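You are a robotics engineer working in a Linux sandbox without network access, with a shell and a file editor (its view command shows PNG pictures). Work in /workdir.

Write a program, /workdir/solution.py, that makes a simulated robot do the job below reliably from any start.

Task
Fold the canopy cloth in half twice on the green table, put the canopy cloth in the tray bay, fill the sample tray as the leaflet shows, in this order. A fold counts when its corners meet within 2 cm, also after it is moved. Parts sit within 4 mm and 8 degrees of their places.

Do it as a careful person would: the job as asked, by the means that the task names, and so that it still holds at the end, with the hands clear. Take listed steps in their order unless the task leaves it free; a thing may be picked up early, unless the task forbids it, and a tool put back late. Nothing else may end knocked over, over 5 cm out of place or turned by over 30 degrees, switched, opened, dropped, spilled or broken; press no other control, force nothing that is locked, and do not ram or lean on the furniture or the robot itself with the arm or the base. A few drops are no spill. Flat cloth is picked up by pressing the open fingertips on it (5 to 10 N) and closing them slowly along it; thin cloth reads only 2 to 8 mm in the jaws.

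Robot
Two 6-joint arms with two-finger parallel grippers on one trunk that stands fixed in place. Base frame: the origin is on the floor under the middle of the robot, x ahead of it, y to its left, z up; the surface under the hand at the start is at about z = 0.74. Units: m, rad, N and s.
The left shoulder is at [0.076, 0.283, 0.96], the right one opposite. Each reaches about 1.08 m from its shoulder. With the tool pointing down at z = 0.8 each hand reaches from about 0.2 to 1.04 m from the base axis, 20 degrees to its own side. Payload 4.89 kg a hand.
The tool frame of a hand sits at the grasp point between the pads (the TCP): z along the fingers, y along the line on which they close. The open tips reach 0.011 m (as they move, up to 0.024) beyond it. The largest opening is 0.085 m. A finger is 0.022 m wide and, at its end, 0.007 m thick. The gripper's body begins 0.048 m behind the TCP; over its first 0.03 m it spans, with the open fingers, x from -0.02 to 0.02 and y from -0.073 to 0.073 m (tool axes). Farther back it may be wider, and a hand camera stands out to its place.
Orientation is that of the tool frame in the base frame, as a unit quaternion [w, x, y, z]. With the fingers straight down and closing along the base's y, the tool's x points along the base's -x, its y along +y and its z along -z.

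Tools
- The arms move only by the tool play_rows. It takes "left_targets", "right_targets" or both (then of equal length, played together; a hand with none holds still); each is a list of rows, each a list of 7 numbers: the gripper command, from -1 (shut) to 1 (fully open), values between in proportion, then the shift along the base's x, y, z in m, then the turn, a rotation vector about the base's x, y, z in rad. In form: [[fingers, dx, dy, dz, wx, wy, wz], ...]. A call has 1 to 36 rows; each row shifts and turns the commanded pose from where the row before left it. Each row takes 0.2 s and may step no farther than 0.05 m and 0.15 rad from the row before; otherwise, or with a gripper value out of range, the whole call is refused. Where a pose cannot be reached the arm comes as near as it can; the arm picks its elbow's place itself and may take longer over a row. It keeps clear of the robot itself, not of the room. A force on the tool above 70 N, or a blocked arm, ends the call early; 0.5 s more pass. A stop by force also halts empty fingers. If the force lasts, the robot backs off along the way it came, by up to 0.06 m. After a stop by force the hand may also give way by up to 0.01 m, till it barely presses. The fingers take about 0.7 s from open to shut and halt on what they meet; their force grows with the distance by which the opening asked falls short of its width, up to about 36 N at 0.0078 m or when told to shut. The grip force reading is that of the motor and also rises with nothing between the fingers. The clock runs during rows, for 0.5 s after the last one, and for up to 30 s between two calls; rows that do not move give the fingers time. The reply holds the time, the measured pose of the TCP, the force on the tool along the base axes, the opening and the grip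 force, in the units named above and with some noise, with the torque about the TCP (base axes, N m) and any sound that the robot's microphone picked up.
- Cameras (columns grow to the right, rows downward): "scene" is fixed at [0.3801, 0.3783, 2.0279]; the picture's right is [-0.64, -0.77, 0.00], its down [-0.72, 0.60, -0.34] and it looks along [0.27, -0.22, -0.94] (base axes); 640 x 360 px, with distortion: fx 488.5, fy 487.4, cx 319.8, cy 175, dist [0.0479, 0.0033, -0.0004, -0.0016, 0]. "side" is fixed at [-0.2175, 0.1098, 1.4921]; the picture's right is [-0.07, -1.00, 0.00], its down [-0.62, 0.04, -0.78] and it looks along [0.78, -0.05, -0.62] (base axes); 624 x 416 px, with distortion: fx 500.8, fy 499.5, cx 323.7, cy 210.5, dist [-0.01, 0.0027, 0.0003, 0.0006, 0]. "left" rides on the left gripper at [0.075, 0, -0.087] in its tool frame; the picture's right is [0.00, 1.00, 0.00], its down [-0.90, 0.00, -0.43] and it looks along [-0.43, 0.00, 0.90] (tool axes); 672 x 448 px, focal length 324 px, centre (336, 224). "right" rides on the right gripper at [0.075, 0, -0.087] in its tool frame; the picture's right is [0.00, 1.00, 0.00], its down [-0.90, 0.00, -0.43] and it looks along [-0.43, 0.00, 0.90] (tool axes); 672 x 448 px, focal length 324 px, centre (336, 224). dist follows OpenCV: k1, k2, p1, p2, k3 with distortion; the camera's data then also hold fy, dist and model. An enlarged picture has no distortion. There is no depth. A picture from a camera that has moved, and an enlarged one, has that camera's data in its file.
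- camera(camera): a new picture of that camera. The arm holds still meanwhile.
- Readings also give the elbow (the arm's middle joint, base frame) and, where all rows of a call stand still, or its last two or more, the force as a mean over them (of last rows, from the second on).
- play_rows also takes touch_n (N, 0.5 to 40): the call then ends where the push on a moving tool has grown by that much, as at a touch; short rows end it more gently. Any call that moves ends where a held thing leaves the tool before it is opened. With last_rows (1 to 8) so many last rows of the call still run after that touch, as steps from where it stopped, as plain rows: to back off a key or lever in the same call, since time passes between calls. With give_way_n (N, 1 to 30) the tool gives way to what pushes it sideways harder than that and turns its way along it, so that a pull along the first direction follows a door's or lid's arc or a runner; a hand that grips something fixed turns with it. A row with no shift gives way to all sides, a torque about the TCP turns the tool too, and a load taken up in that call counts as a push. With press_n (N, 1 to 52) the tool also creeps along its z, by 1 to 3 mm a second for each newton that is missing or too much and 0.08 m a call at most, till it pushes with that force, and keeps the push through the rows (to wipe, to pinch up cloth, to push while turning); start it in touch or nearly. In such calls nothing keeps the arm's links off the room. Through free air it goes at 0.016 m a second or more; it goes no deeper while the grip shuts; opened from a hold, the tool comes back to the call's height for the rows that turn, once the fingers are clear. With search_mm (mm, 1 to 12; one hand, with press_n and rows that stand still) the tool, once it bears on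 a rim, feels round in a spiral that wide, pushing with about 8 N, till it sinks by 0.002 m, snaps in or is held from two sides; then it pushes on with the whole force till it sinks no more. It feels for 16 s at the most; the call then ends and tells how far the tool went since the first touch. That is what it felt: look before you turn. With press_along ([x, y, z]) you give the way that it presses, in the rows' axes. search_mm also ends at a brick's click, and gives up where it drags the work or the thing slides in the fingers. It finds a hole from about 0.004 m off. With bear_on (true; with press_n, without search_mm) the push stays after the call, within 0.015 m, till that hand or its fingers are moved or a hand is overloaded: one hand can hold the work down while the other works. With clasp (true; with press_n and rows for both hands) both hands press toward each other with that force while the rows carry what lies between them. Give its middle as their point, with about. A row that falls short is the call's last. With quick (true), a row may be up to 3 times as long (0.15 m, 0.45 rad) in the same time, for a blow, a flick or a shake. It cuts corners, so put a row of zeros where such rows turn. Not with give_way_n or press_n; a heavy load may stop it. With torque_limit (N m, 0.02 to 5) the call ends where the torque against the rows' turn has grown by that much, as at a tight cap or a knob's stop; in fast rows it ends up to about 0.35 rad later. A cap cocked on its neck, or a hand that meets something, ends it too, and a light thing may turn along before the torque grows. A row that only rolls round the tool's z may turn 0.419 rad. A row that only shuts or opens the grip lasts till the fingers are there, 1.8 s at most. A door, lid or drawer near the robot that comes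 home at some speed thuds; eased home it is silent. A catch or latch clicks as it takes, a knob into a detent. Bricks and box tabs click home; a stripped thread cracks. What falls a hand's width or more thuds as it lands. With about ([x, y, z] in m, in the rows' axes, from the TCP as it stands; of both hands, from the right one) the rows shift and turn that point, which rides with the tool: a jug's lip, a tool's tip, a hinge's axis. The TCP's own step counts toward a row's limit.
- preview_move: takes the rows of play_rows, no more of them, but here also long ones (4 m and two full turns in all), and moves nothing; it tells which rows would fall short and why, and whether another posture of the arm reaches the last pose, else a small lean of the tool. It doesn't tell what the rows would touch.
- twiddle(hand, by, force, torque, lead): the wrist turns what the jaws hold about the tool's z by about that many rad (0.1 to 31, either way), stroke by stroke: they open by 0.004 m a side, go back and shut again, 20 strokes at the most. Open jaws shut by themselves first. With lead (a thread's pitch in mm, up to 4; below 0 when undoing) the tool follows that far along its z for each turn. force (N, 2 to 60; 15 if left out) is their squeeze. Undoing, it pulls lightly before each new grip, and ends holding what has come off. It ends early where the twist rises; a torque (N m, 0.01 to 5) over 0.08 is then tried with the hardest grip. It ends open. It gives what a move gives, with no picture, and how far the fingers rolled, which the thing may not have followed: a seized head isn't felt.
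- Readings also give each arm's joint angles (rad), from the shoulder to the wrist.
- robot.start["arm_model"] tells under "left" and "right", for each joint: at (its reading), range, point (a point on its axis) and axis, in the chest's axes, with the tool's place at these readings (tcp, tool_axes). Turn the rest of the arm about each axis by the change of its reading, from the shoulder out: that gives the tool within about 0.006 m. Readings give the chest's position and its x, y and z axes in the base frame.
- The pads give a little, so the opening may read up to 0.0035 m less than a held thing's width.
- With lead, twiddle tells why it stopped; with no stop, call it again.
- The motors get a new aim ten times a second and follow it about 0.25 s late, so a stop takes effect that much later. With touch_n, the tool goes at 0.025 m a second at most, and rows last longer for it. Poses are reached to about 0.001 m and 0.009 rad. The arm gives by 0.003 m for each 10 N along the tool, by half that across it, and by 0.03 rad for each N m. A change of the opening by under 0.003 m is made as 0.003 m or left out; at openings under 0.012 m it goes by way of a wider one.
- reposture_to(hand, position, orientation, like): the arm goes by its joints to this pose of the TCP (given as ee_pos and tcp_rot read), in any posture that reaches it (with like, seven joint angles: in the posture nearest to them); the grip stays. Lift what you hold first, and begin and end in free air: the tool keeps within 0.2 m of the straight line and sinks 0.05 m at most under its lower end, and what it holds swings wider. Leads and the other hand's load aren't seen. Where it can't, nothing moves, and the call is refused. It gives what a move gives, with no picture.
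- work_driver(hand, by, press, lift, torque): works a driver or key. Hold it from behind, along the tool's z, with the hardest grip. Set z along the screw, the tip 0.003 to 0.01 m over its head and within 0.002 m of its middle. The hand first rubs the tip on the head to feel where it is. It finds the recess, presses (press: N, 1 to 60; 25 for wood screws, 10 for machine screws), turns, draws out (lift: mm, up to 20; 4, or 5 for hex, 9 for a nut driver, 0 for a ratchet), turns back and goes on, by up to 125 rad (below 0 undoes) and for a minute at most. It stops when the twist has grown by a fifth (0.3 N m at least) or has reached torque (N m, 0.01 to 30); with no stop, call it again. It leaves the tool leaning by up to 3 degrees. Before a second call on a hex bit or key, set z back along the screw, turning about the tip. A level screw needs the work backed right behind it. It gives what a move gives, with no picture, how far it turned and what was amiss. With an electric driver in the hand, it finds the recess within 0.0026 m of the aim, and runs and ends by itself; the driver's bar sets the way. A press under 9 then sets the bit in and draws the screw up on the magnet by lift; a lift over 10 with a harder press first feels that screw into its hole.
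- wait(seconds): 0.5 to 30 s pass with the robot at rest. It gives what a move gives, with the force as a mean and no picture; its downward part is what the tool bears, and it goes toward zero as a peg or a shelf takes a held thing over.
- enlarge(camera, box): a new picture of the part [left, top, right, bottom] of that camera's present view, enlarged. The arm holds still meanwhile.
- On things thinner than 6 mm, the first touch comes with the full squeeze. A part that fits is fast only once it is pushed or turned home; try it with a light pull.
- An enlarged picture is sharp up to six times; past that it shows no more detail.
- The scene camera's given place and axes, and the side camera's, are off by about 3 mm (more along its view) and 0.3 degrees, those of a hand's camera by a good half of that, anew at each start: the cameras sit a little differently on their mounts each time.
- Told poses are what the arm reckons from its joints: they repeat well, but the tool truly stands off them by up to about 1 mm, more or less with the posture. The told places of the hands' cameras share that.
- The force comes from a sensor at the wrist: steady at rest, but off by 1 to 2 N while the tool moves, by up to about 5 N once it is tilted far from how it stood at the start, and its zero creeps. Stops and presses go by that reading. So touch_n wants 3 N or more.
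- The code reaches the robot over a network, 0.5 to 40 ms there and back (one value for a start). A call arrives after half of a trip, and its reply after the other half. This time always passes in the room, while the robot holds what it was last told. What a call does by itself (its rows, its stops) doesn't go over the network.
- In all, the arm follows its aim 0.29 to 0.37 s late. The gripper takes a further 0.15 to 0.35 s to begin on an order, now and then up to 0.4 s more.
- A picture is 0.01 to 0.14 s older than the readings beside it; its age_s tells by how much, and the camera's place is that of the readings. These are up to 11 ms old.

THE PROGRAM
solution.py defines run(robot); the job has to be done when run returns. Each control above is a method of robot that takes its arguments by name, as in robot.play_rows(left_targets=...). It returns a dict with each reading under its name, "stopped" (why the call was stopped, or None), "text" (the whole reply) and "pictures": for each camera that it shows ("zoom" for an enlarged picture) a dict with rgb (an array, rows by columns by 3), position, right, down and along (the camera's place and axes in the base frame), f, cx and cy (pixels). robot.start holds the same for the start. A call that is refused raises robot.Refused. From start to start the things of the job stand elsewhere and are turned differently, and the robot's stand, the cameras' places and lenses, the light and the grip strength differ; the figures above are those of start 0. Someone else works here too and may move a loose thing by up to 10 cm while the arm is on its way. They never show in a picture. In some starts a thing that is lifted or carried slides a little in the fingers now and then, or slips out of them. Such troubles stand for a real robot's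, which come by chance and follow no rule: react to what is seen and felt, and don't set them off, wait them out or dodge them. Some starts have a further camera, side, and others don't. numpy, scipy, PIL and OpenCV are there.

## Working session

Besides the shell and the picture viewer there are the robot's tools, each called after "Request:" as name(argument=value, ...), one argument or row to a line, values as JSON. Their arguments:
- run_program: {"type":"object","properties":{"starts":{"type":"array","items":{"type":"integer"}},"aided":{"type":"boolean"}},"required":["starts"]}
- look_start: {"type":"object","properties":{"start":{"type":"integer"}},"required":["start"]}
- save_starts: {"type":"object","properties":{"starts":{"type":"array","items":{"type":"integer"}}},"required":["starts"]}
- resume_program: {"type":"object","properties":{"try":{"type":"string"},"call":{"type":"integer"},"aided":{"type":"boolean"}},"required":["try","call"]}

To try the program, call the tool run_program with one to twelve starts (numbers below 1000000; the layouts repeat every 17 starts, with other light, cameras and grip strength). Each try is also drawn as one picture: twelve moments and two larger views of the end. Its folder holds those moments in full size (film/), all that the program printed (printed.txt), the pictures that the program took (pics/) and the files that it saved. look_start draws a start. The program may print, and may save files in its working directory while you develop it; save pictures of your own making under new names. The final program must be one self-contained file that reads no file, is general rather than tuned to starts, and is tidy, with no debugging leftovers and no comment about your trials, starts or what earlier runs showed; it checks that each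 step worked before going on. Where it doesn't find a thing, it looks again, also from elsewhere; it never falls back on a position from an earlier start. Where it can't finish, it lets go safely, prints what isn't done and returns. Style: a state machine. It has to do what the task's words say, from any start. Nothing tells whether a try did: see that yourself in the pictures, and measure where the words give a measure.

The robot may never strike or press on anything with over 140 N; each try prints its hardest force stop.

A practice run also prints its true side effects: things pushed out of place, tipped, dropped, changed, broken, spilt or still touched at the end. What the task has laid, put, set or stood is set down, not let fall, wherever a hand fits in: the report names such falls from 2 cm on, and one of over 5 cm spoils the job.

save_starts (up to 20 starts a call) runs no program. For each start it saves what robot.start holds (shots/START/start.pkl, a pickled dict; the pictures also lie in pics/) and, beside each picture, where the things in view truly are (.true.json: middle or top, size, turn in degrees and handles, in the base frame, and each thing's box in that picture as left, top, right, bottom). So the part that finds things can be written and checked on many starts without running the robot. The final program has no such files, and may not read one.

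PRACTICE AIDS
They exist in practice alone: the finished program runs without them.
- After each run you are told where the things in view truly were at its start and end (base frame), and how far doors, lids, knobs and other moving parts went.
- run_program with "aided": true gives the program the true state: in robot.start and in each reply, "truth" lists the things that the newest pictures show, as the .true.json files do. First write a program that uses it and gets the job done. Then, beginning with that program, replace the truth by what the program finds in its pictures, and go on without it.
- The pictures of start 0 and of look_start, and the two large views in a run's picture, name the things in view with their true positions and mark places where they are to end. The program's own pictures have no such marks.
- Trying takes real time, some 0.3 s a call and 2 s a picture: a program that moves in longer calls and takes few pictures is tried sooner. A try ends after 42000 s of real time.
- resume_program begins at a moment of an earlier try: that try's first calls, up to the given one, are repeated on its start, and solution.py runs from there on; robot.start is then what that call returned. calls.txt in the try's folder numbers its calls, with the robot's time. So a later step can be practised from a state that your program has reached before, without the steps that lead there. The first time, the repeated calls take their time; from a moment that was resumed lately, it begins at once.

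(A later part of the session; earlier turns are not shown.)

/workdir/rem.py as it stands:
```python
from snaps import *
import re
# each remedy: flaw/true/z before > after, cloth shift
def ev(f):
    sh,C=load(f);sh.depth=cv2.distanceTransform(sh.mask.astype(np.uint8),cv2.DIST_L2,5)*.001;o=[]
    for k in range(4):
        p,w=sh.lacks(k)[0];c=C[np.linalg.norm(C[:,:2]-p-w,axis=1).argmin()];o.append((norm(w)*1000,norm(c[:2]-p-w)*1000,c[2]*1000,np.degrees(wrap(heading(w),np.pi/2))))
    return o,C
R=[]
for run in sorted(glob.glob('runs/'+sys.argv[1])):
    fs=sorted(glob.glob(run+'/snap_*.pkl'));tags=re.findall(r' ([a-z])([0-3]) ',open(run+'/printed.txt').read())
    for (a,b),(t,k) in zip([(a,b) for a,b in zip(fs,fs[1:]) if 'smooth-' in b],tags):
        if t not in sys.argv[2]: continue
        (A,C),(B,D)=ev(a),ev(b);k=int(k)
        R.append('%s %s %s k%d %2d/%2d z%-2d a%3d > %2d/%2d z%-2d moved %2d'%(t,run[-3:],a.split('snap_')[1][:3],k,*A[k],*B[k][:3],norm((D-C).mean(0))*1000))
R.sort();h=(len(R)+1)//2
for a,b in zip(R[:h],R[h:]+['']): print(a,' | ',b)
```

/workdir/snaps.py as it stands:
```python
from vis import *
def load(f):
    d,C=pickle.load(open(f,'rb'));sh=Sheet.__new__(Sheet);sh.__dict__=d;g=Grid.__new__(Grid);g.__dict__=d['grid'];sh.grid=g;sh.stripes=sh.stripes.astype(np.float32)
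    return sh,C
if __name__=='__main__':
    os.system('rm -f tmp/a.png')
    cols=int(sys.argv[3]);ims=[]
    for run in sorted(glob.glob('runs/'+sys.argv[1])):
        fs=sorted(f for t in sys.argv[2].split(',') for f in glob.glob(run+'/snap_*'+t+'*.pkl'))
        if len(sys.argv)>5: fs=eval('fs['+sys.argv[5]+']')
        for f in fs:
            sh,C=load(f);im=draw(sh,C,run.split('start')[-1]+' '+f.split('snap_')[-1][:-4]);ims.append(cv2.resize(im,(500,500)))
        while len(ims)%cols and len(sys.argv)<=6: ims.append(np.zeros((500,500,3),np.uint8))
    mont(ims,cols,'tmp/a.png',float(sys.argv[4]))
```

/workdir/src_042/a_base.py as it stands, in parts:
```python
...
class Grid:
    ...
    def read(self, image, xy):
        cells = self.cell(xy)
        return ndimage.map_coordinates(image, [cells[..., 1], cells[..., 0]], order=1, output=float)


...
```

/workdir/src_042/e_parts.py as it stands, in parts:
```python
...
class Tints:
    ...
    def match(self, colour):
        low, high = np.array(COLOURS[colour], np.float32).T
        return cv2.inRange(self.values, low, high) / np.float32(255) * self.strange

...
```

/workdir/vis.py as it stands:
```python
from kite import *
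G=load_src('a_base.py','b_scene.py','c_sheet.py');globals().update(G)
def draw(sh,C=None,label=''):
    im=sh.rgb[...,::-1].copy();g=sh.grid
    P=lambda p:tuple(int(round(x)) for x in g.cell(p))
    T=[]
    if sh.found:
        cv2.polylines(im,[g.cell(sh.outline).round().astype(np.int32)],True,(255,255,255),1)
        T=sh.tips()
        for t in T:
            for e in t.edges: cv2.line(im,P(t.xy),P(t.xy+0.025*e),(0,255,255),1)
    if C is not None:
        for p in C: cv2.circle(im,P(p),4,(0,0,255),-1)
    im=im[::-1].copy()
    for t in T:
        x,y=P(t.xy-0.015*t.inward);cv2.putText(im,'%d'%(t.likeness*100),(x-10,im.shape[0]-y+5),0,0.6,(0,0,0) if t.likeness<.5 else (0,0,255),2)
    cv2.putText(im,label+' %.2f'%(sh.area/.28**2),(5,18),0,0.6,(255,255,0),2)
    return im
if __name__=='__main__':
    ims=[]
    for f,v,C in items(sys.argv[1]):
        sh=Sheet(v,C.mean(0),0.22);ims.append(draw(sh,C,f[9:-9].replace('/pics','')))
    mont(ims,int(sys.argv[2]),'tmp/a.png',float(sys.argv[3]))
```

```bash
cd /workdir && python rem.py '042*' erob
```

```text
b 510 224 k1 13/ 9 z10 a 42 >  7/ 7 z7  moved  2  |  e 523 342 k0 15/28 z5  a 38 > 13/20 z8  moved  2
b 511 108 k2 11/25 z1  a -5 > 12/23 z2  moved  1  |  e 523 348 k3  9/ 5 z1  a-29 >  7/ 4 z1  moved  7
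b 515 213 k2 16/26 z1  a-18 > 17/27 z1  moved  0  |  e 526 103 k0 16/23 z1  a 27 > 12/19 z1  moved 18
b 515 219 k3 13/23 z2  a 23 > 13/22 z4  moved  0  |  e 526 175 k3 15/21 z9  a-14 >  6/ 6 z10 moved  4
b 515 315 k0 12/22 z7  a-22 > 10/ 9 z12 moved  4  |  e 526 248 k0 11/12 z16 a-20 >  6/ 5 z8  moved  4
b 515 325 k1 10/15 z8  a 29 >  7/10 z12 moved  1  |  o 510 217 k1 14/14 z15 a-23 > 13/ 9 z10 moved  3
b 516 124 k3  7/ 7 z1  a-21 >  9/ 9 z1  moved  0  |  o 511 101 k2 12/26 z1  a -2 > 11/25 z1  moved  0
b 517 109 k3 12/13 z1  a-14 > 15/15 z1  moved  0  |  o 512 091 k2  7/ 6 z1  a-30 >  4/ 4 z1  moved  0
b 518 242 k1  7/ 5 z3  a-33 >  7/ 4 z2  moved  0  |  o 515 199 k2 16/26 z1  a-20 > 16/25 z1  moved  0
b 521 122 k0  8/13 z6  a 44 >  6/ 8 z12 moved  1  |  o 515 206 k3 13/22 z3  a 25 > 13/23 z2  moved  0
b 521 128 k3  8/ 7 z1  a-19 > 10/10 z2  moved 38  |  o 515 295 k0 12/21 z7  a-19 > 11/22 z7  moved  2
b 523 168 k0 10/16 z9  a 23 >  9/12 z16 moved  2  |  o 515 302 k1 10/15 z8  a 28 >  9/16 z8  moved  0
b 523 174 k2 16/26 z1  a 12 > 16/25 z1  moved  0  |  o 516 117 k3  8/ 7 z1  a-20 >  7/ 7 z1  moved  1
b 523 180 k3 11/21 z1  a  5 > 11/21 z1  moved  1  |  o 516 185 k0  7/ 7 z5  a 13 >  6/ 6 z5  moved  0
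b 523 287 k0 11/20 z7  a-12 > 11/11 z12 moved 12  |  o 517 102 k3 12/12 z1  a -7 > 12/13 z1  moved  0
b 523 297 k3 16/30 z2  a-31 > 16/30 z2  moved  1  |  o 518 231 k1  7/ 4 z1  a-18 >  7/ 5 z3  moved  0
b 523 380 k0 10/16 z7  a 32 >  8/11 z15 moved  2  |  o 521 108 k0  9/13 z7  a-43 >  8/12 z6  moved  0
b 523 386 k3  6/ 4 z1  a-26 > 10/17 z2  moved  3  |  o 521 115 k3  8/ 7 z1  a-24 >  8/ 7 z1  moved  2
b 526 127 k0 12/20 z1  a 16 > 14/22 z1  moved  0  |  o 523 147 k0 10/14 z15 a  7 > 10/17 z9  moved  1
b 526 267 k0  8/ 6 z8  a 22 >  7/ 7 z12 moved  1  |  o 523 154 k2 16/24 z1  a  6 > 17/26 z1  moved  1
e 510 175 k0 21/22 z20 a-23 >  5/ 5 z11 moved  5  |  o 523 161 k3 11/21 z1  a  3 > 11/21 z1  moved  0
e 510 182 k1 12/13 z21 a-24 > 12/ 8 z13 moved  3  |  o 523 273 k0 11/19 z10 a-16 > 11/20 z7  moved  1
e 510 188 k2 16/11 z1  a-33 >  2/ 1 z2  moved 19  |  o 523 280 k3 16/30 z2  a-37 > 16/29 z2  moved  0
e 511 070 k0  8/ 8 z9  a 42 >  2/ 1 z5  moved  4  |  o 523 366 k0 11/17 z7  a 29 > 10/16 z7  moved  0
e 511 076 k2 34/45 z1  a -6 > 17/30 z1  moved  5  |  o 523 373 k3  7/ 5 z1  a-22 >  7/ 4 z1  moved  1
e 511 160 k1 10/ 8 z12 a 16 >  4/ 2 z9  moved  6  |  o 526 120 k0 12/21 z1  a 11 > 12/20 z1  moved  1
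e 512 079 k2 21/21 z1  a-19 >  7/ 6 z1  moved 16  |  o 526 187 k3  7/ 6 z10 a-42 >  6/ 5 z8  moved  1
e 513 134 k0 32/64 z10 a 14 >  4/ 3 z3  moved 42  |  o 526 260 k0  8/ 7 z12 a-34 >  8/ 6 z8  moved  1
e 513 158 k2 13/12 z1  a-19 >  3/ 1 z1  moved  4  |  r 510 204 k1 12/12 z23 a-31 > 13/13 z15 moved 10
e 515 147 k0 15/12 z8  a 26 > 23/19 z7  moved  2  |  r 511 094 k2 17/30 z1  a -6 > 12/26 z1  moved  1
e 515 169 k2 17/28 z1  a-14 > 17/27 z1  moved  2  |  r 512 089 k2  7/ 6 z1  a-34 >  7/ 6 z1  moved  0
e 515 183 k3 11/22 z4  a 26 > 11/23 z4  moved  0  |  r 515 185 k0 22/19 z7  a 11 >  5/ 3 z7  moved  5
e 515 263 k0 13/23 z7  a-20 > 13/22 z6  moved  1  |  r 515 191 k2 16/27 z1  a-22 > 16/27 z1  moved 12
e 515 269 k1 13/20 z16 a 12 >  9/15 z8  moved  6  |  r 515 197 k3 13/24 z3  a 26 > 13/23 z3  moved  0
e 515 282 k2  6/ 4 z1  a-35 >  4/ 2 z1  moved  5  |  r 515 275 k0 13/20 z6  a-23 > 12/21 z6  moved 12
e 516 105 k3  9/10 z2  a-29 >  7/ 6 z1  moved  5  |  r 515 288 k1  9/15 z8  a 35 >  9/15 z8  moved 12
e 516 173 k0  7/ 8 z11 a 14 >  6/ 8 z7  moved  2  |  r 516 111 k3  7/ 6 z1  a-13 >  8/ 7 z1  moved  0
e 517 084 k2  8/ 5 z1  a-13 >  4/ 0 z1  moved  3  |  r 516 179 k0  6/ 8 z7  a 17 >  7/ 7 z5  moved  1
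e 517 090 k3 15/15 z1  a-17 > 15/14 z1  moved  0  |  r 517 096 k3 15/14 z1  a -6 > 12/12 z1  moved  1
e 517 153 k0 10/11 z17 a-43 >  6/ 5 z10 moved  4  |  r 518 225 k1  9/ 5 z3  a-20 >  7/ 4 z1  moved  4
e 518 207 k0  7/ 7 z8  a-37 >  2/ 2 z6  moved  5  |  r 521 094 k0  8/13 z7  a 30 >  8/12 z7  moved 12
e 518 213 k1 10/10 z3  a 28 >  8/ 5 z3  moved 14  |  r 521 101 k3  9/ 8 z1  a-20 >  7/ 7 z1  moved  7
e 518 219 k2  7/ 5 z5  a 36 >  2/ 0 z5  moved  3  |  r 523 128 k0 12/15 z19 a 13 > 10/14 z14 moved 15
e 521 076 k0 11/16 z8  a 27 >  8/13 z7  moved  5  |  r 523 134 k2 16/25 z1  a 11 > 15/24 z1  moved 15
e 521 082 k3 12/12 z1  a-31 >  8/ 7 z1  moved 10  |  r 523 140 k3 10/21 z1  a  6 > 11/21 z1  moved 13
e 521 088 k1  6/ 6 z11 a  8 >  3/ 3 z9  moved 11  |  r 523 247 k0 11/21 z12 a -8 > 12/19 z8  moved 18
e 521 173 k0  7/ 8 z13 a 17 >  5/ 5 z10 moved  9  |  r 523 260 k1 10/14 z13 a-14 >  5/ 7 z14 moved  5
e 523 104 k0 18/29 z14 a 22 > 12/15 z18 moved  3  |  r 523 267 k3 16/30 z2  a-40 > 16/30 z2  moved  3
e 523 110 k1  8/ 8 z21 a 29 >  3/ 3 z13 moved  7  |  r 523 354 k0 13/21 z7  a 38 > 10/17 z7  moved 12
e 523 116 k2 17/26 z1  a 19 > 17/27 z1  moved  0  |  r 523 360 k3  7/ 4 z1  a-20 >  6/ 4 z1  moved  0
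e 523 122 k3 10/17 z1  a 14 > 11/20 z1  moved 13  |  r 526 113 k0 12/19 z1  a 21 > 12/21 z1  moved 12
e 523 229 k0 12/19 z11 a-10 > 12/20 z9  moved 11  |  r 526 185 k3  6/ 6 z10 a-43 >  7/ 6 z10 moved  0
e 523 235 k1 12/16 z15 a-13 >  9/13 z13 moved 11  |  r 526 254 k0  6/ 5 z8  a 41 >  8/ 7 z12 moved  1
e 523 241 k3 17/30 z2  a-35 > 16/30 z2  moved  0  |  
```

```bash
cd /workdir && cat f1.py flat.py vw.py pk.py; python flat.py '042*' 1 510,515,517,523,518,514
```

```text
import sys,re,ast,glob,numpy as np
# first fold: pinch error from the true middle, draw of the corners at the pinch, and offsets (top - bottom) in the strip
g=lambda l:np.array(ast.literal_eval(l[l.index('[['):l.index(']]')+2]),float)
for f in sorted(glob.glob('runs/%s/notes.txt'%sys.argv[1])):
    P=open(f).read().split('STATE fold_once')
    for a,b in zip(P,P[1:]):
        L=b.split('\n');s=[l for l in L if 'SNAP' in l];p=[l for l in L if 'PINCHED' in l]
        if not s or 'strip' not in s[0] or not p: continue
        C=g([l for l in a.split('\n') if 'SNAP' in l][-1]);o=np.argsort(np.arctan2(*(C-C.mean(0))[:,1::-1].T));C=C[o,:2];Q=g(p[0])[o,:2];S=g(s[0])[o,:2]
        T={m[1]:np.array(m[2].split(),float)[:2] for m in [re.match(r"\d+ \d+ ([lr]) \[(.*?)\].*'press_n'",l) for l in L[:L.index(p[0])]] if m}
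        W=[m[1] for m in [re.match(r".* w([\d.]+) \['press_n'",l) for l in L[:L.index(p[0])]] if m]
        ml,mr=(C[0]+C[3])/2,(C[1]+C[2])/2;u=(mr-ml)/np.linalg.norm(mr-ml);R=np.array([u,[-u[1],u[0]]])
        lean=[np.linalg.norm(np.array(re.search(r'lean \[(.*?)\]',l)[1].split(),float)) for l in L if 'CENTRE' in l][:2]
        D=(Q-C)@R.T;sh=((C[3]-C[0])@R.T)[0],((C[2]-C[1])@R.T)[0];sq=((Q[3]-Q[0])@R.T)[0],((Q[2]-Q[1])@R.T)[0]
        print(f[5:17],'slant%5.2f'%np.arctan2(u[1],u[0]),'lean %.1f %.1f'%tuple(lean),'w',*W,'err %3d %3d'%(((T['l']-ml)@R.T)[1],((T['r']-ml)@R.T)[1]),'| draw L %3d %3d R %3d %3d'%(D[0,1],-D[3,1],D[1,1],-D[2,1]),'| shear %3d %3d > %3d %3d'%(sh+sq),'| strip L %3d,%3d R %3d,%3d'%(*(S[3]-S[0]),*(S[2]-S[1])))
# flat.py RUNGLOB : last flat snap, strip, packet, bay per run
from snaps import *
ims=[]
for run in sorted(glob.glob('runs/'+sys.argv[1])):
    fs=sorted(glob.glob(run+'/snap_*.pkl'))
    k=[i for i,f in enumerate(fs) if 'fold_once-' in f]
    if not k or len(sys.argv)>3 and run.split('start')[-1] not in sys.argv[3].split(','): continue
    for f in [fs[k[-1]-1],fs[k[-1]]]+[f for f in fs if 'fold_again-' in f][-1:]+[f for f in fs if 'stow-' in f][-1:]:
        sh,C=load(f);im=sh.rgb[...,::-1].copy()
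        im=np.clip(im*1.5,0,255).astype(np.uint8)
        for p in C: cv2.circle(im,tuple(int(round(x)) for x in sh.grid.cell(p)),2,(0,0,255),-1)
        c=sh.grid.cell(sh.middle).astype(int);r=170 if sh.area>.03 else 100
        im=cv2.resize(im[max(c[1]-r,0):c[1]+r,max(c[0]-r,0):c[0]+r][::-1],(400,400),interpolation=cv2.INTER_CUBIC)
        cv2.putText(im,run.split('start')[-1],(5,18),0,0.6,(255,255,0),2);ims.append(im)
mont(ims,4,'tmp/a.png',float(sys.argv[2]))
# vw.py cols scale file... : crops of saved views around the cloth, truth corners numbered
from vis import *
def loadv(f):
    d,T,yaw,P=pickle.load(open(f,'rb'));v=View.__new__(View);v.__dict__=d;v.rgb=cv2.imdecode(d['rgb'],1);v.free=cv2.imdecode(d['free'],0);return v,T,P
if __name__=='__main__':
    ims=[]
    for f in sys.argv[3:]:
        v,T,P=loadv(f);im=v.rgb[...,::-1].copy()
        if 'canopy cloth' in T and 'own_corners' in T['canopy cloth']:
            for k,p in enumerate(v.pixel(T['canopy cloth']['own_corners'])):
                p=tuple(int(x) for x in p);cv2.circle(im,p,3,(0,0,255),1);cv2.putText(im,str(k),(p[0]+5,p[1]),0,0.5,(0,255,255),1)
        cv2.putText(im,f.split('runs/')[-1][:-4],(5,18),0,0.55,(255,255,0),1);ims.append(im)
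    mont(ims,int(sys.argv[1]),'tmp/a.png',float(sys.argv[2]))
import sys,re,ast,glob,numpy as np
# packet corners (S2, M1, M2 relative to the bottom corner S1, axes as after fold 2) at each later look
A={}
for f in sorted(glob.glob('runs/%s/notes.txt'%sys.argv[1])):
    T=open(f).read()
    if 'STATE fold_again' not in T or len(sys.argv)>2 and f.split('start')[1][:3] not in sys.argv[2]: continue
    g=lambda l:np.array(ast.literal_eval(l[l.index('[['):l.index(']]')+2]))
    pre=[l for l in T.rsplit('STATE fold_once',1)[0].split('\n') if 'SNAP' in l][-1];top=set(np.argsort(g(pre)[:,1])[2:])
    a,b=T.rsplit('STATE fold_again',1);C=g([l for l in a.split('\n') if 'SNAP' in l][-1]);o=np.argsort(C[:,1])
    S=sorted(o[2:],key=lambda k:k in top);M=sorted(o[:2],key=lambda k:k not in top);print(f[5:17]);sg=1
    for l in b.split('\n'):
        if 'SNAP' in l:
            tag=l.split()[3];C=g(l)[S+M].astype(float)
            if 'edge' in tag: sg=-1
            D=(C-C[0])*[sg,sg,1];A.setdefault(tag,[]).append(D)
            print('  ',tag[:22].ljust(22),*['%3d,%3d,%3d  '%tuple(d) for d in D[1:]],'max %d xy %d'%(np.linalg.norm(C[:,None]-C,axis=-1).max(),np.linalg.norm((C[:,None]-C)[...,:2],axis=-1).max()),l[l.index('sides'):l.index('flaws')])
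for t,v in A.items(): print(t[:22].ljust(25),*['%5.1f,%5.1f,%5.1f '%tuple(d) for d in np.mean(v,0)[1:]],len(v))
```

View /workdir/tmp/a.png

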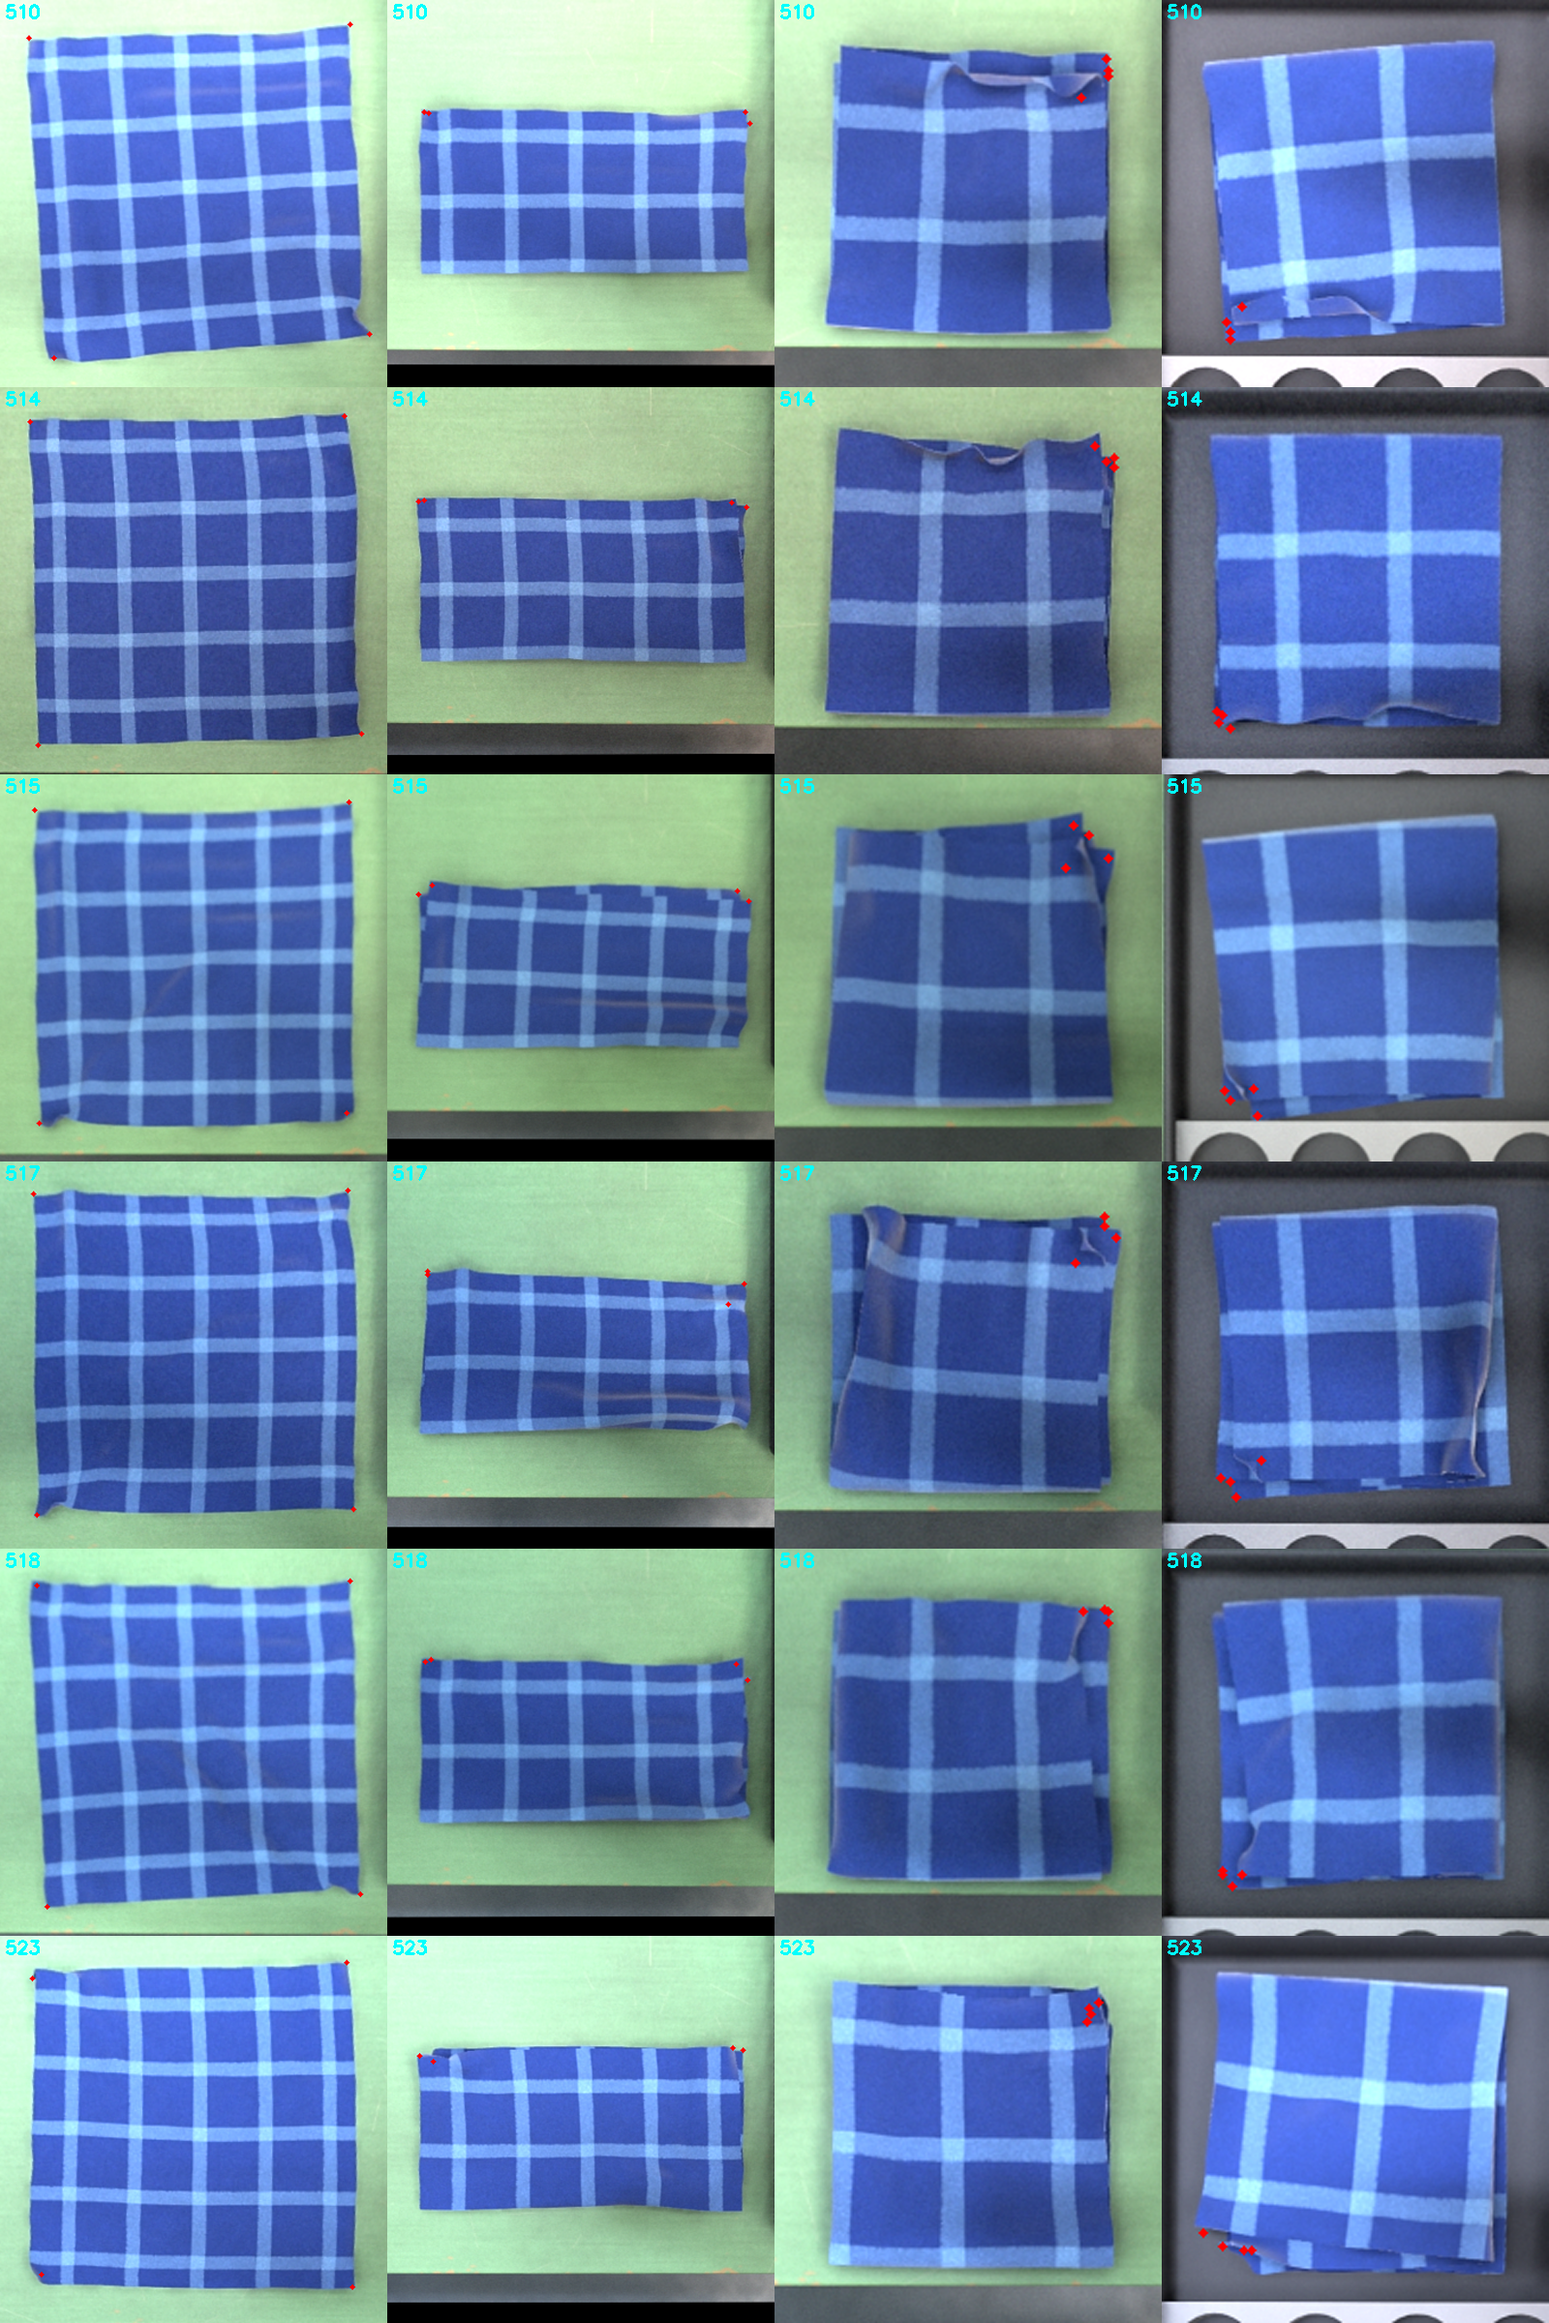

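```bash
cd /workdir && python - <<'E'
s=open('f1.py').read()
s=s.replace('''T={m[1]:np.array(m[2].split(),float)[:2] for m in [re.match(r"\\d+ \\d+ ([lr]) \\[(.*?)\\].*'press_n'",l) for l in L[:L.index(p[0])]] if m}''','''pl=[l for l in L[:L.index(p[0])] if 'press_n' in l][-1];T={m[0]:np.array(m[1].split(),float)[:2] for m in re.findall(r" ([lr]) \\[(.*?)\\]",pl)}''')
s=s.replace('''W=[m[1] for m in [re.match(r".* w([\\d.]+) \\['press_n'",l) for l in L[:L.index(p[0])]] if m]''','''W=re.findall(r" w([\\d.]+)",pl)''')
open('f1.py','w').write(s)
E
python f1.py '042*'; grep -n -A22 "STATE fold_once" runs/042_start526/notes.txt | head -30 | cut -c1-220; for s in 510 515 517 523 526 511 516; do grep -B2 "STATE fold_once" runs/042_start$s/notes.txt | grep SNAP | tail -1| cut -c1-200; grep "SNAP fold_once" runs/042_start$s/notes.txt | tail -1 | cut -c1-150; done
```

```text
042_start510 slant 0.06 lean 0.0 0.2 w 2.0 2.0 err  -1  -2 | draw L  14  13 R  13  11 | shear  -4  -1 >  -5  -1 | strip L  -4,  1 R  -4, 10
042_start511 slant 0.07 lean 0.0 0.2 w 2.2 2.2 err   0  -1 | draw L  12  14 R  14  15 | shear   2  -4 >   2  -2 | strip L   0,  1 R  -7,  7
042_start512 slant 0.05 lean 0.0 0.0 w 2.0 2.0 err   2   2 | draw L  15  13 R  11   8 | shear  -2  10 >   1   8 | strip L   3, -3 R   2, -1
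042_start513 slant-0.01 lean 0.0 0.4 w 2.1 1.8 err   0   0 | draw L  13  13 R  11  12 | shear   1   0 >   0   4 | strip L   6,  0 R   4, -1
042_start514 slant 0.03 lean 0.0 0.0 w 1.5 1.5 err   0   0 | draw L  13  13 R  13  15 | shear   0  -8 >  -1  -7 | strip L  -5, -1 R -13,  4
042_start515 slant 0.03 lean 0.0 0.4 w 1.6 2.0 err  -5  -1 | draw L  12  12 R  15  25 | shear   5  10 >  10  13 | strip L  12,  8 R   9, -9
042_start516 slant-0.03 lean 0.0 0.0 w 1.9 1.9 err   1   0 | draw L  14  11 R  14  13 | shear   3   8 >   3   9 | strip L   3,  1 R   6, -2
042_start517 slant 0.02 lean 0.0 0.2 w 1.6 1.9 err   0   2 | draw L  15  13 R  28  29 | shear   1   0 >   0   0 | strip L   0,  3 R  14, 18
042_start518 slant 0.03 lean 0.0 0.2 w 2.1 3.6 err   1   0 | draw L  14  14 R  23  14 | shear  -1   0 >  -1  -2 | strip L  -5, -2 R -10, 14
042_start521 slant-0.07 lean 0.0 0.0 w 2.0 2.0 err   2   0 | draw L  15  14 R  14  15 | shear   2  -1 >   1   0 | strip L  -1, -4 R   1, -1
042_start523 slant 0.01 lean 0.0 0.0 w 1.6 1.6 err   4   0 | draw L  13   6 R  13  13 | shear  -6  -3 >  -5  -1 | strip L -12,  5 R  -9,  2
042_start526 slant 0.03 lean 0.0 0.2 w 1.9 1.9 err  -1   0 | draw L  15  13 R  14  12 | shear   2   3 >   4   3 | strip L   6,  4 R   5, -1
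240:204 444 STATE fold_once 
241-204 444 LAY left [0.   0.55]
242-204 444 LAY right [-0.198  0.581]
243-205 448 l [-204. -174.  139.] F[-0. -0.  1.] w36.0 r [  45. -166.  141.] F[ 0. -0. -1.] w36.0 []
244-206 448 CENTRE [-0.1  3.7  0. ] lean [0. 0.] [[-222, -32, 9], [55, -24, 1], [65, -305, 1], [-217, -311, 3]] top10 pairs[277, 279, 396]
245-207 448 CENTRE [-0.   1.3  0. ] lean [-0.24  -0.008] [[-222, -32, 9], [55, -24, 1], [65, -305, 1], [-217, -311, 3]] top10 pairs[277, 279, 396]
246-208 450 l [-203. -170.   14.] F[ 0. -1.  1.] w36.0 r [  44. -165.   16.] F[ 0. -0. -1.] w36.0 []
247-209 452 l [-203. -170.    0.] F[ 0. -1.  1.] w36.5 ['touch_n']
248-210 453 r [  44. -165.    5.] F[ 0. -0.  1.] w36.0 ['touch_n']
249-211 463 l [-204. -170.    1.] F[-1. -1.  8.] w1.9 r [  43. -165.    5.] F[ 1. -1.  7.] w0.0 ['press_n', 'press_along']
250-212 464 l [-203. -171.   16.] F[ 0. -1. -0.] w1.9 r [  44. -165.   20.] F[ 0.  0. -1.] w0.0 []
251-212 464   ! stopped in row 2 (right hand): the held thing left the tool; the commanded pose is now the measured one
252-213 466 l [-203. -170.    1.] F[ 0. -1.  1.] w1.9 ['touch_n']
253-214 469 l [-203. -171.   -1.] F[ 1. -1.  4.] w46.1 ['press_n', 'press_along']
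254-215 470 l [-203. -171.   -1.] F[ 1. -1.  4.] w46.1 r [  45. -165.   21.] F[-0. -0. -0.] w36.0 []
255-216 472 l [-203. -171.  118.] F[-0. -1. -1.] w46.1 r [  44. -165.  141.] F[ 1. -0. -1.] w36.0 []
256-218 472 PINCHED [[-223, -41, 9], [55, -33, 1], [67, -287, 1], [-215, -298, 3]] top13 pairs[255, 258, 382]
257-218 472 STATE inspect_flat 
258-219 475 r [ 534. -143.  300.] F[ 0.  0. -0.] w36.0 []
259-220 479 l [ -41. -236.  486.] F[-0. -0. -1.] w85.2 []
260-221 479 SNAP fold_once-inspect_flat [[-223, -41, 9], [55, -33, 1], [67, -287, 1], [-215, -298, 3]] top13 pairs[255, 258, 382] area0.92 sides [286. 252. 277. 260.] flaws [3. 3. 5. 5.]
261-221 479 STATE spread 
262-222 482 l [ -79. -166.   30.] F[-0. -0.  0.] w75.1 []
--
340:283 614 STATE fold_once 
341-283 614 LAY left [0.   0.55]
342-283 614 LAY right [-0.198  0.581]
343-284 618 l [-199. -158.  139.] F[ 0. -1.  0.] w36.0 r [  48. -153.  142.] F[ 1. -0. -0.] w36.5 []
344-285 618 CENTRE [-0.  1.  0.] lean [0. 0.] [[-210, -297, 11], [-215, -16, 1], [65, -8, 1], [69, -290, 2]] top11 pairs[280, 281, 399]
345-286 618 CENTRE [-0.1  4.   0. ] lean [-0.24  -0.006] [[-210, -297, 11], [-215, -16, 1], [65, -8, 1], [69, -290, 2]] top11 pairs[280, 281, 399]
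244 529 SNAP square_up-inspect_flat [[93, -292, 8], [-185, -313, 13], [-206, -32, 1], [75, -20, 3]] top13 pairs[273, 278, 396] area0.99 sides [280. 267. 281. 285.] flaws [5. 8. 2. 5.]
261 563 SNAP fold_once-inspect_strip [[95, -149, 6], [-186, -140, 1], [-190, -139, 8], [91, -139, 9]] top13 pairs[8, 11, 286] area0.51 sides [282. 136
331 706 SNAP smooth-inspect_flat [[-200, -310, 12], [-204, -35, 1], [72, -27, 1], [70, -300, 12]] top12 pairs[270, 273, 392] area0.97 sides [273. 274. 279. 273.] flaws [10.  8.  4.  6.]
348 740 SNAP fold_once-inspect_strip [[-190, -146, 1], [-178, -138, 12], [99, -152, 5], [90, -143, 0]] top16 pairs[14, 18, 289] area0.52 sides [286. 1
159 330 SNAP smooth-inspect_flat [[-193, -305, 10], [-196, -22, 1], [80, -19, 1], [85, -299, 1]] top11 pairs[277, 279, 395] area0.99 sides [278. 272. 281. 280.] flaws [6. 2. 4. 4.]
176 364 SNAP fold_once-inspect_strip [[-178, -142, 1], [-178, -139, 1], [99, -150, 1], [85, -168, 1]] top21 pairs[3, 23, 278] area0.49 sides [291. 122
396 843 SNAP smooth-inspect_flat [[-239, -30, 2], [-231, -290, 15], [42, -301, 9], [37, -16, 1]] top15 pairs[260, 273, 390] area1.01 sides [286. 284. 277. 275.] flaws [ 9.  1.  3. 10.]
413 885 SNAP fold_once-inspect_strip [[-191, -145, 5], [-179, -150, 0], [93, -140, 1], [84, -138, 1]] top15 pairs[9, 14, 284] area0.51 sides [282. 136
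283 614 SNAP square_up-inspect_flat [[-210, -297, 11], [-215, -16, 1], [65, -8, 1], [69, -290, 2]] top11 pairs[280, 281, 399] area1.00 sides [279. 284. 283. 274.] flaws [8. 3. 4. 5.]
300 654 SNAP fold_once-inspect_strip [[-194, -143, 1], [-188, -139, 10], [90, -140, 1], [85, -139, 1]] top14 pairs[5, 12, 284] area0.51 sides [284. 14
166 340 SNAP smooth-inspect_flat [[98, -294, 9], [-187, -316, 1], [-204, -31, 1], [75, -15, 2]] top9 pairs[279, 280, 400] area1.02 sides [286. 278. 281. 281.] flaws [1. 4. 2. 4.]
183 373 SNAP fold_once-inspect_strip [[95, -149, 1], [-192, -139, 1], [-192, -138, 2], [88, -142, 2]] top11 pairs[2, 10, 287] area0.52 sides [286. 139
192 406 SNAP smooth-inspect_flat [[-229, -306, 5], [-217, -22, 1], [62, -30, 1], [45, -315, 5]] top9 pairs[274, 279, 401] area1.00 sides [278. 287. 279. 274.] flaws [6. 3. 3. 4.]
209 443 SNAP fold_once-inspect_strip [[-186, -138, 1], [-183, -137, 2], [95, -139, 1], [89, -137, 1]] top14 pairs[3, 6, 281] area0.51 sides [282. 140.
```

```bash
cd /workdir && grep -A22 "STATE fold_once" runs/042_start517/notes.txt | cut -c1-200; F=""; for s in 517 518 515 510; do n=$(grep PINCHED runs/042_start$s/notes.txt | tail -1 | cut -d' ' -f1); F="$F $(ls runs/042_start$s/view_$((n-7))_right.pkl runs/042_start$s/view_${n}_right.pkl runs/042_start$s/view_$((n-1))_left.pkl | tr '\n' ' ')"; done; python vw.py 3 0.75 $F
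```

```text
159 330 STATE fold_once 
159 330 LAY left [0.   0.55]
159 330 LAY right [-0.197  0.583]
160 334 l [-178. -162.  141.] F[ 0. -0. -0.] w36.5 r [  68. -163.  141.] F[ 1.  0. -0.] w36.5 []
161 334 CENTRE [-0.  -1.7  0. ] lean [0. 0.] [[-193, -305, 10], [-196, -22, 1], [80, -19, 1], [85, -299, 1]] top11 pairs[277, 279, 395]
162 334 CENTRE [0.  5.8 0. ] lean [-0.16   0.001] [[-193, -305, 10], [-196, -22, 1], [80, -19, 1], [85, -299, 1]] top11 pairs[277, 279, 395]
163 336 l [-177. -163.   14.] F[0. 0. 0.] w36.5 r [  68. -158.   16.] F[ 0.  0. -1.] w36.5 []
164 337 l [-178. -163.    1.] F[-0. -0.  2.] w36.5 ['touch_n']
165 339 r [  68. -158.    4.] F[1. 0. 1.] w36.5 ['touch_n']
166 343 l [-178. -163.    1.] F[ 1. -1.  6.] w1.6 r [  67. -157.    3.] F[2. 0. 9.] w1.9 ['press_n', 'press_along']
167 344 l [-178. -163.   17.] F[ 0.  0. -1.] w1.6 r [  68. -158.   18.] F[ 0.  0. -1.] w1.6 []
169 344 PINCHED [[-187, -289, 12], [-191, -35, 1], [89, -48, 1], [92, -270, 1]] top28 pairs[222, 255, 368]
170 348 l [-169.  -19.  150.] F[-1.  1.  3.] w1.6 r [ 75. -20. 150.] F[-0. -0. -1.] w1.6 []
171 352 l [-170. -271.    8.] F[-2.  2.  8.] w1.6 r [  75. -270.    9.] F[-0.  1. -1.] w1.6 []
172 354 l [-170. -271.   10.] F[-1.  1. 11.] w25.3 r [  74. -270.   11.] F[-0.  0.  3.] w25.3 []
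173 356 l [-170. -305.  139.] F[-2.  1.  8.] w25.0 r [  75. -306.  138.] F[ 1.  1. -1.] w24.3 []
173 356 STATE inspect_strip 
174 360 r [ 540. -143.  301.] F[0. 0. 0.] w25.0 []
175 364 l [ -49. -216.  345.] F[ 0. -0. -0.] w85.1 []
176 364 SNAP fold_once-inspect_strip [[-178, -142, 1], [-178, -139, 1], [99, -150, 1], [85, -168, 1]] top21 pairs[3, 23, 278] area0.49 sides [291. 122. 278. 143.] flaws 
177 366 l [  15. -244.  246.] F[-1.  0.  0.] w85.1 []
178 366 STATE bring_to_edge 
179 369 l [ -43. -211.   30.] F[0. 0. 1.] w75.2 []
```

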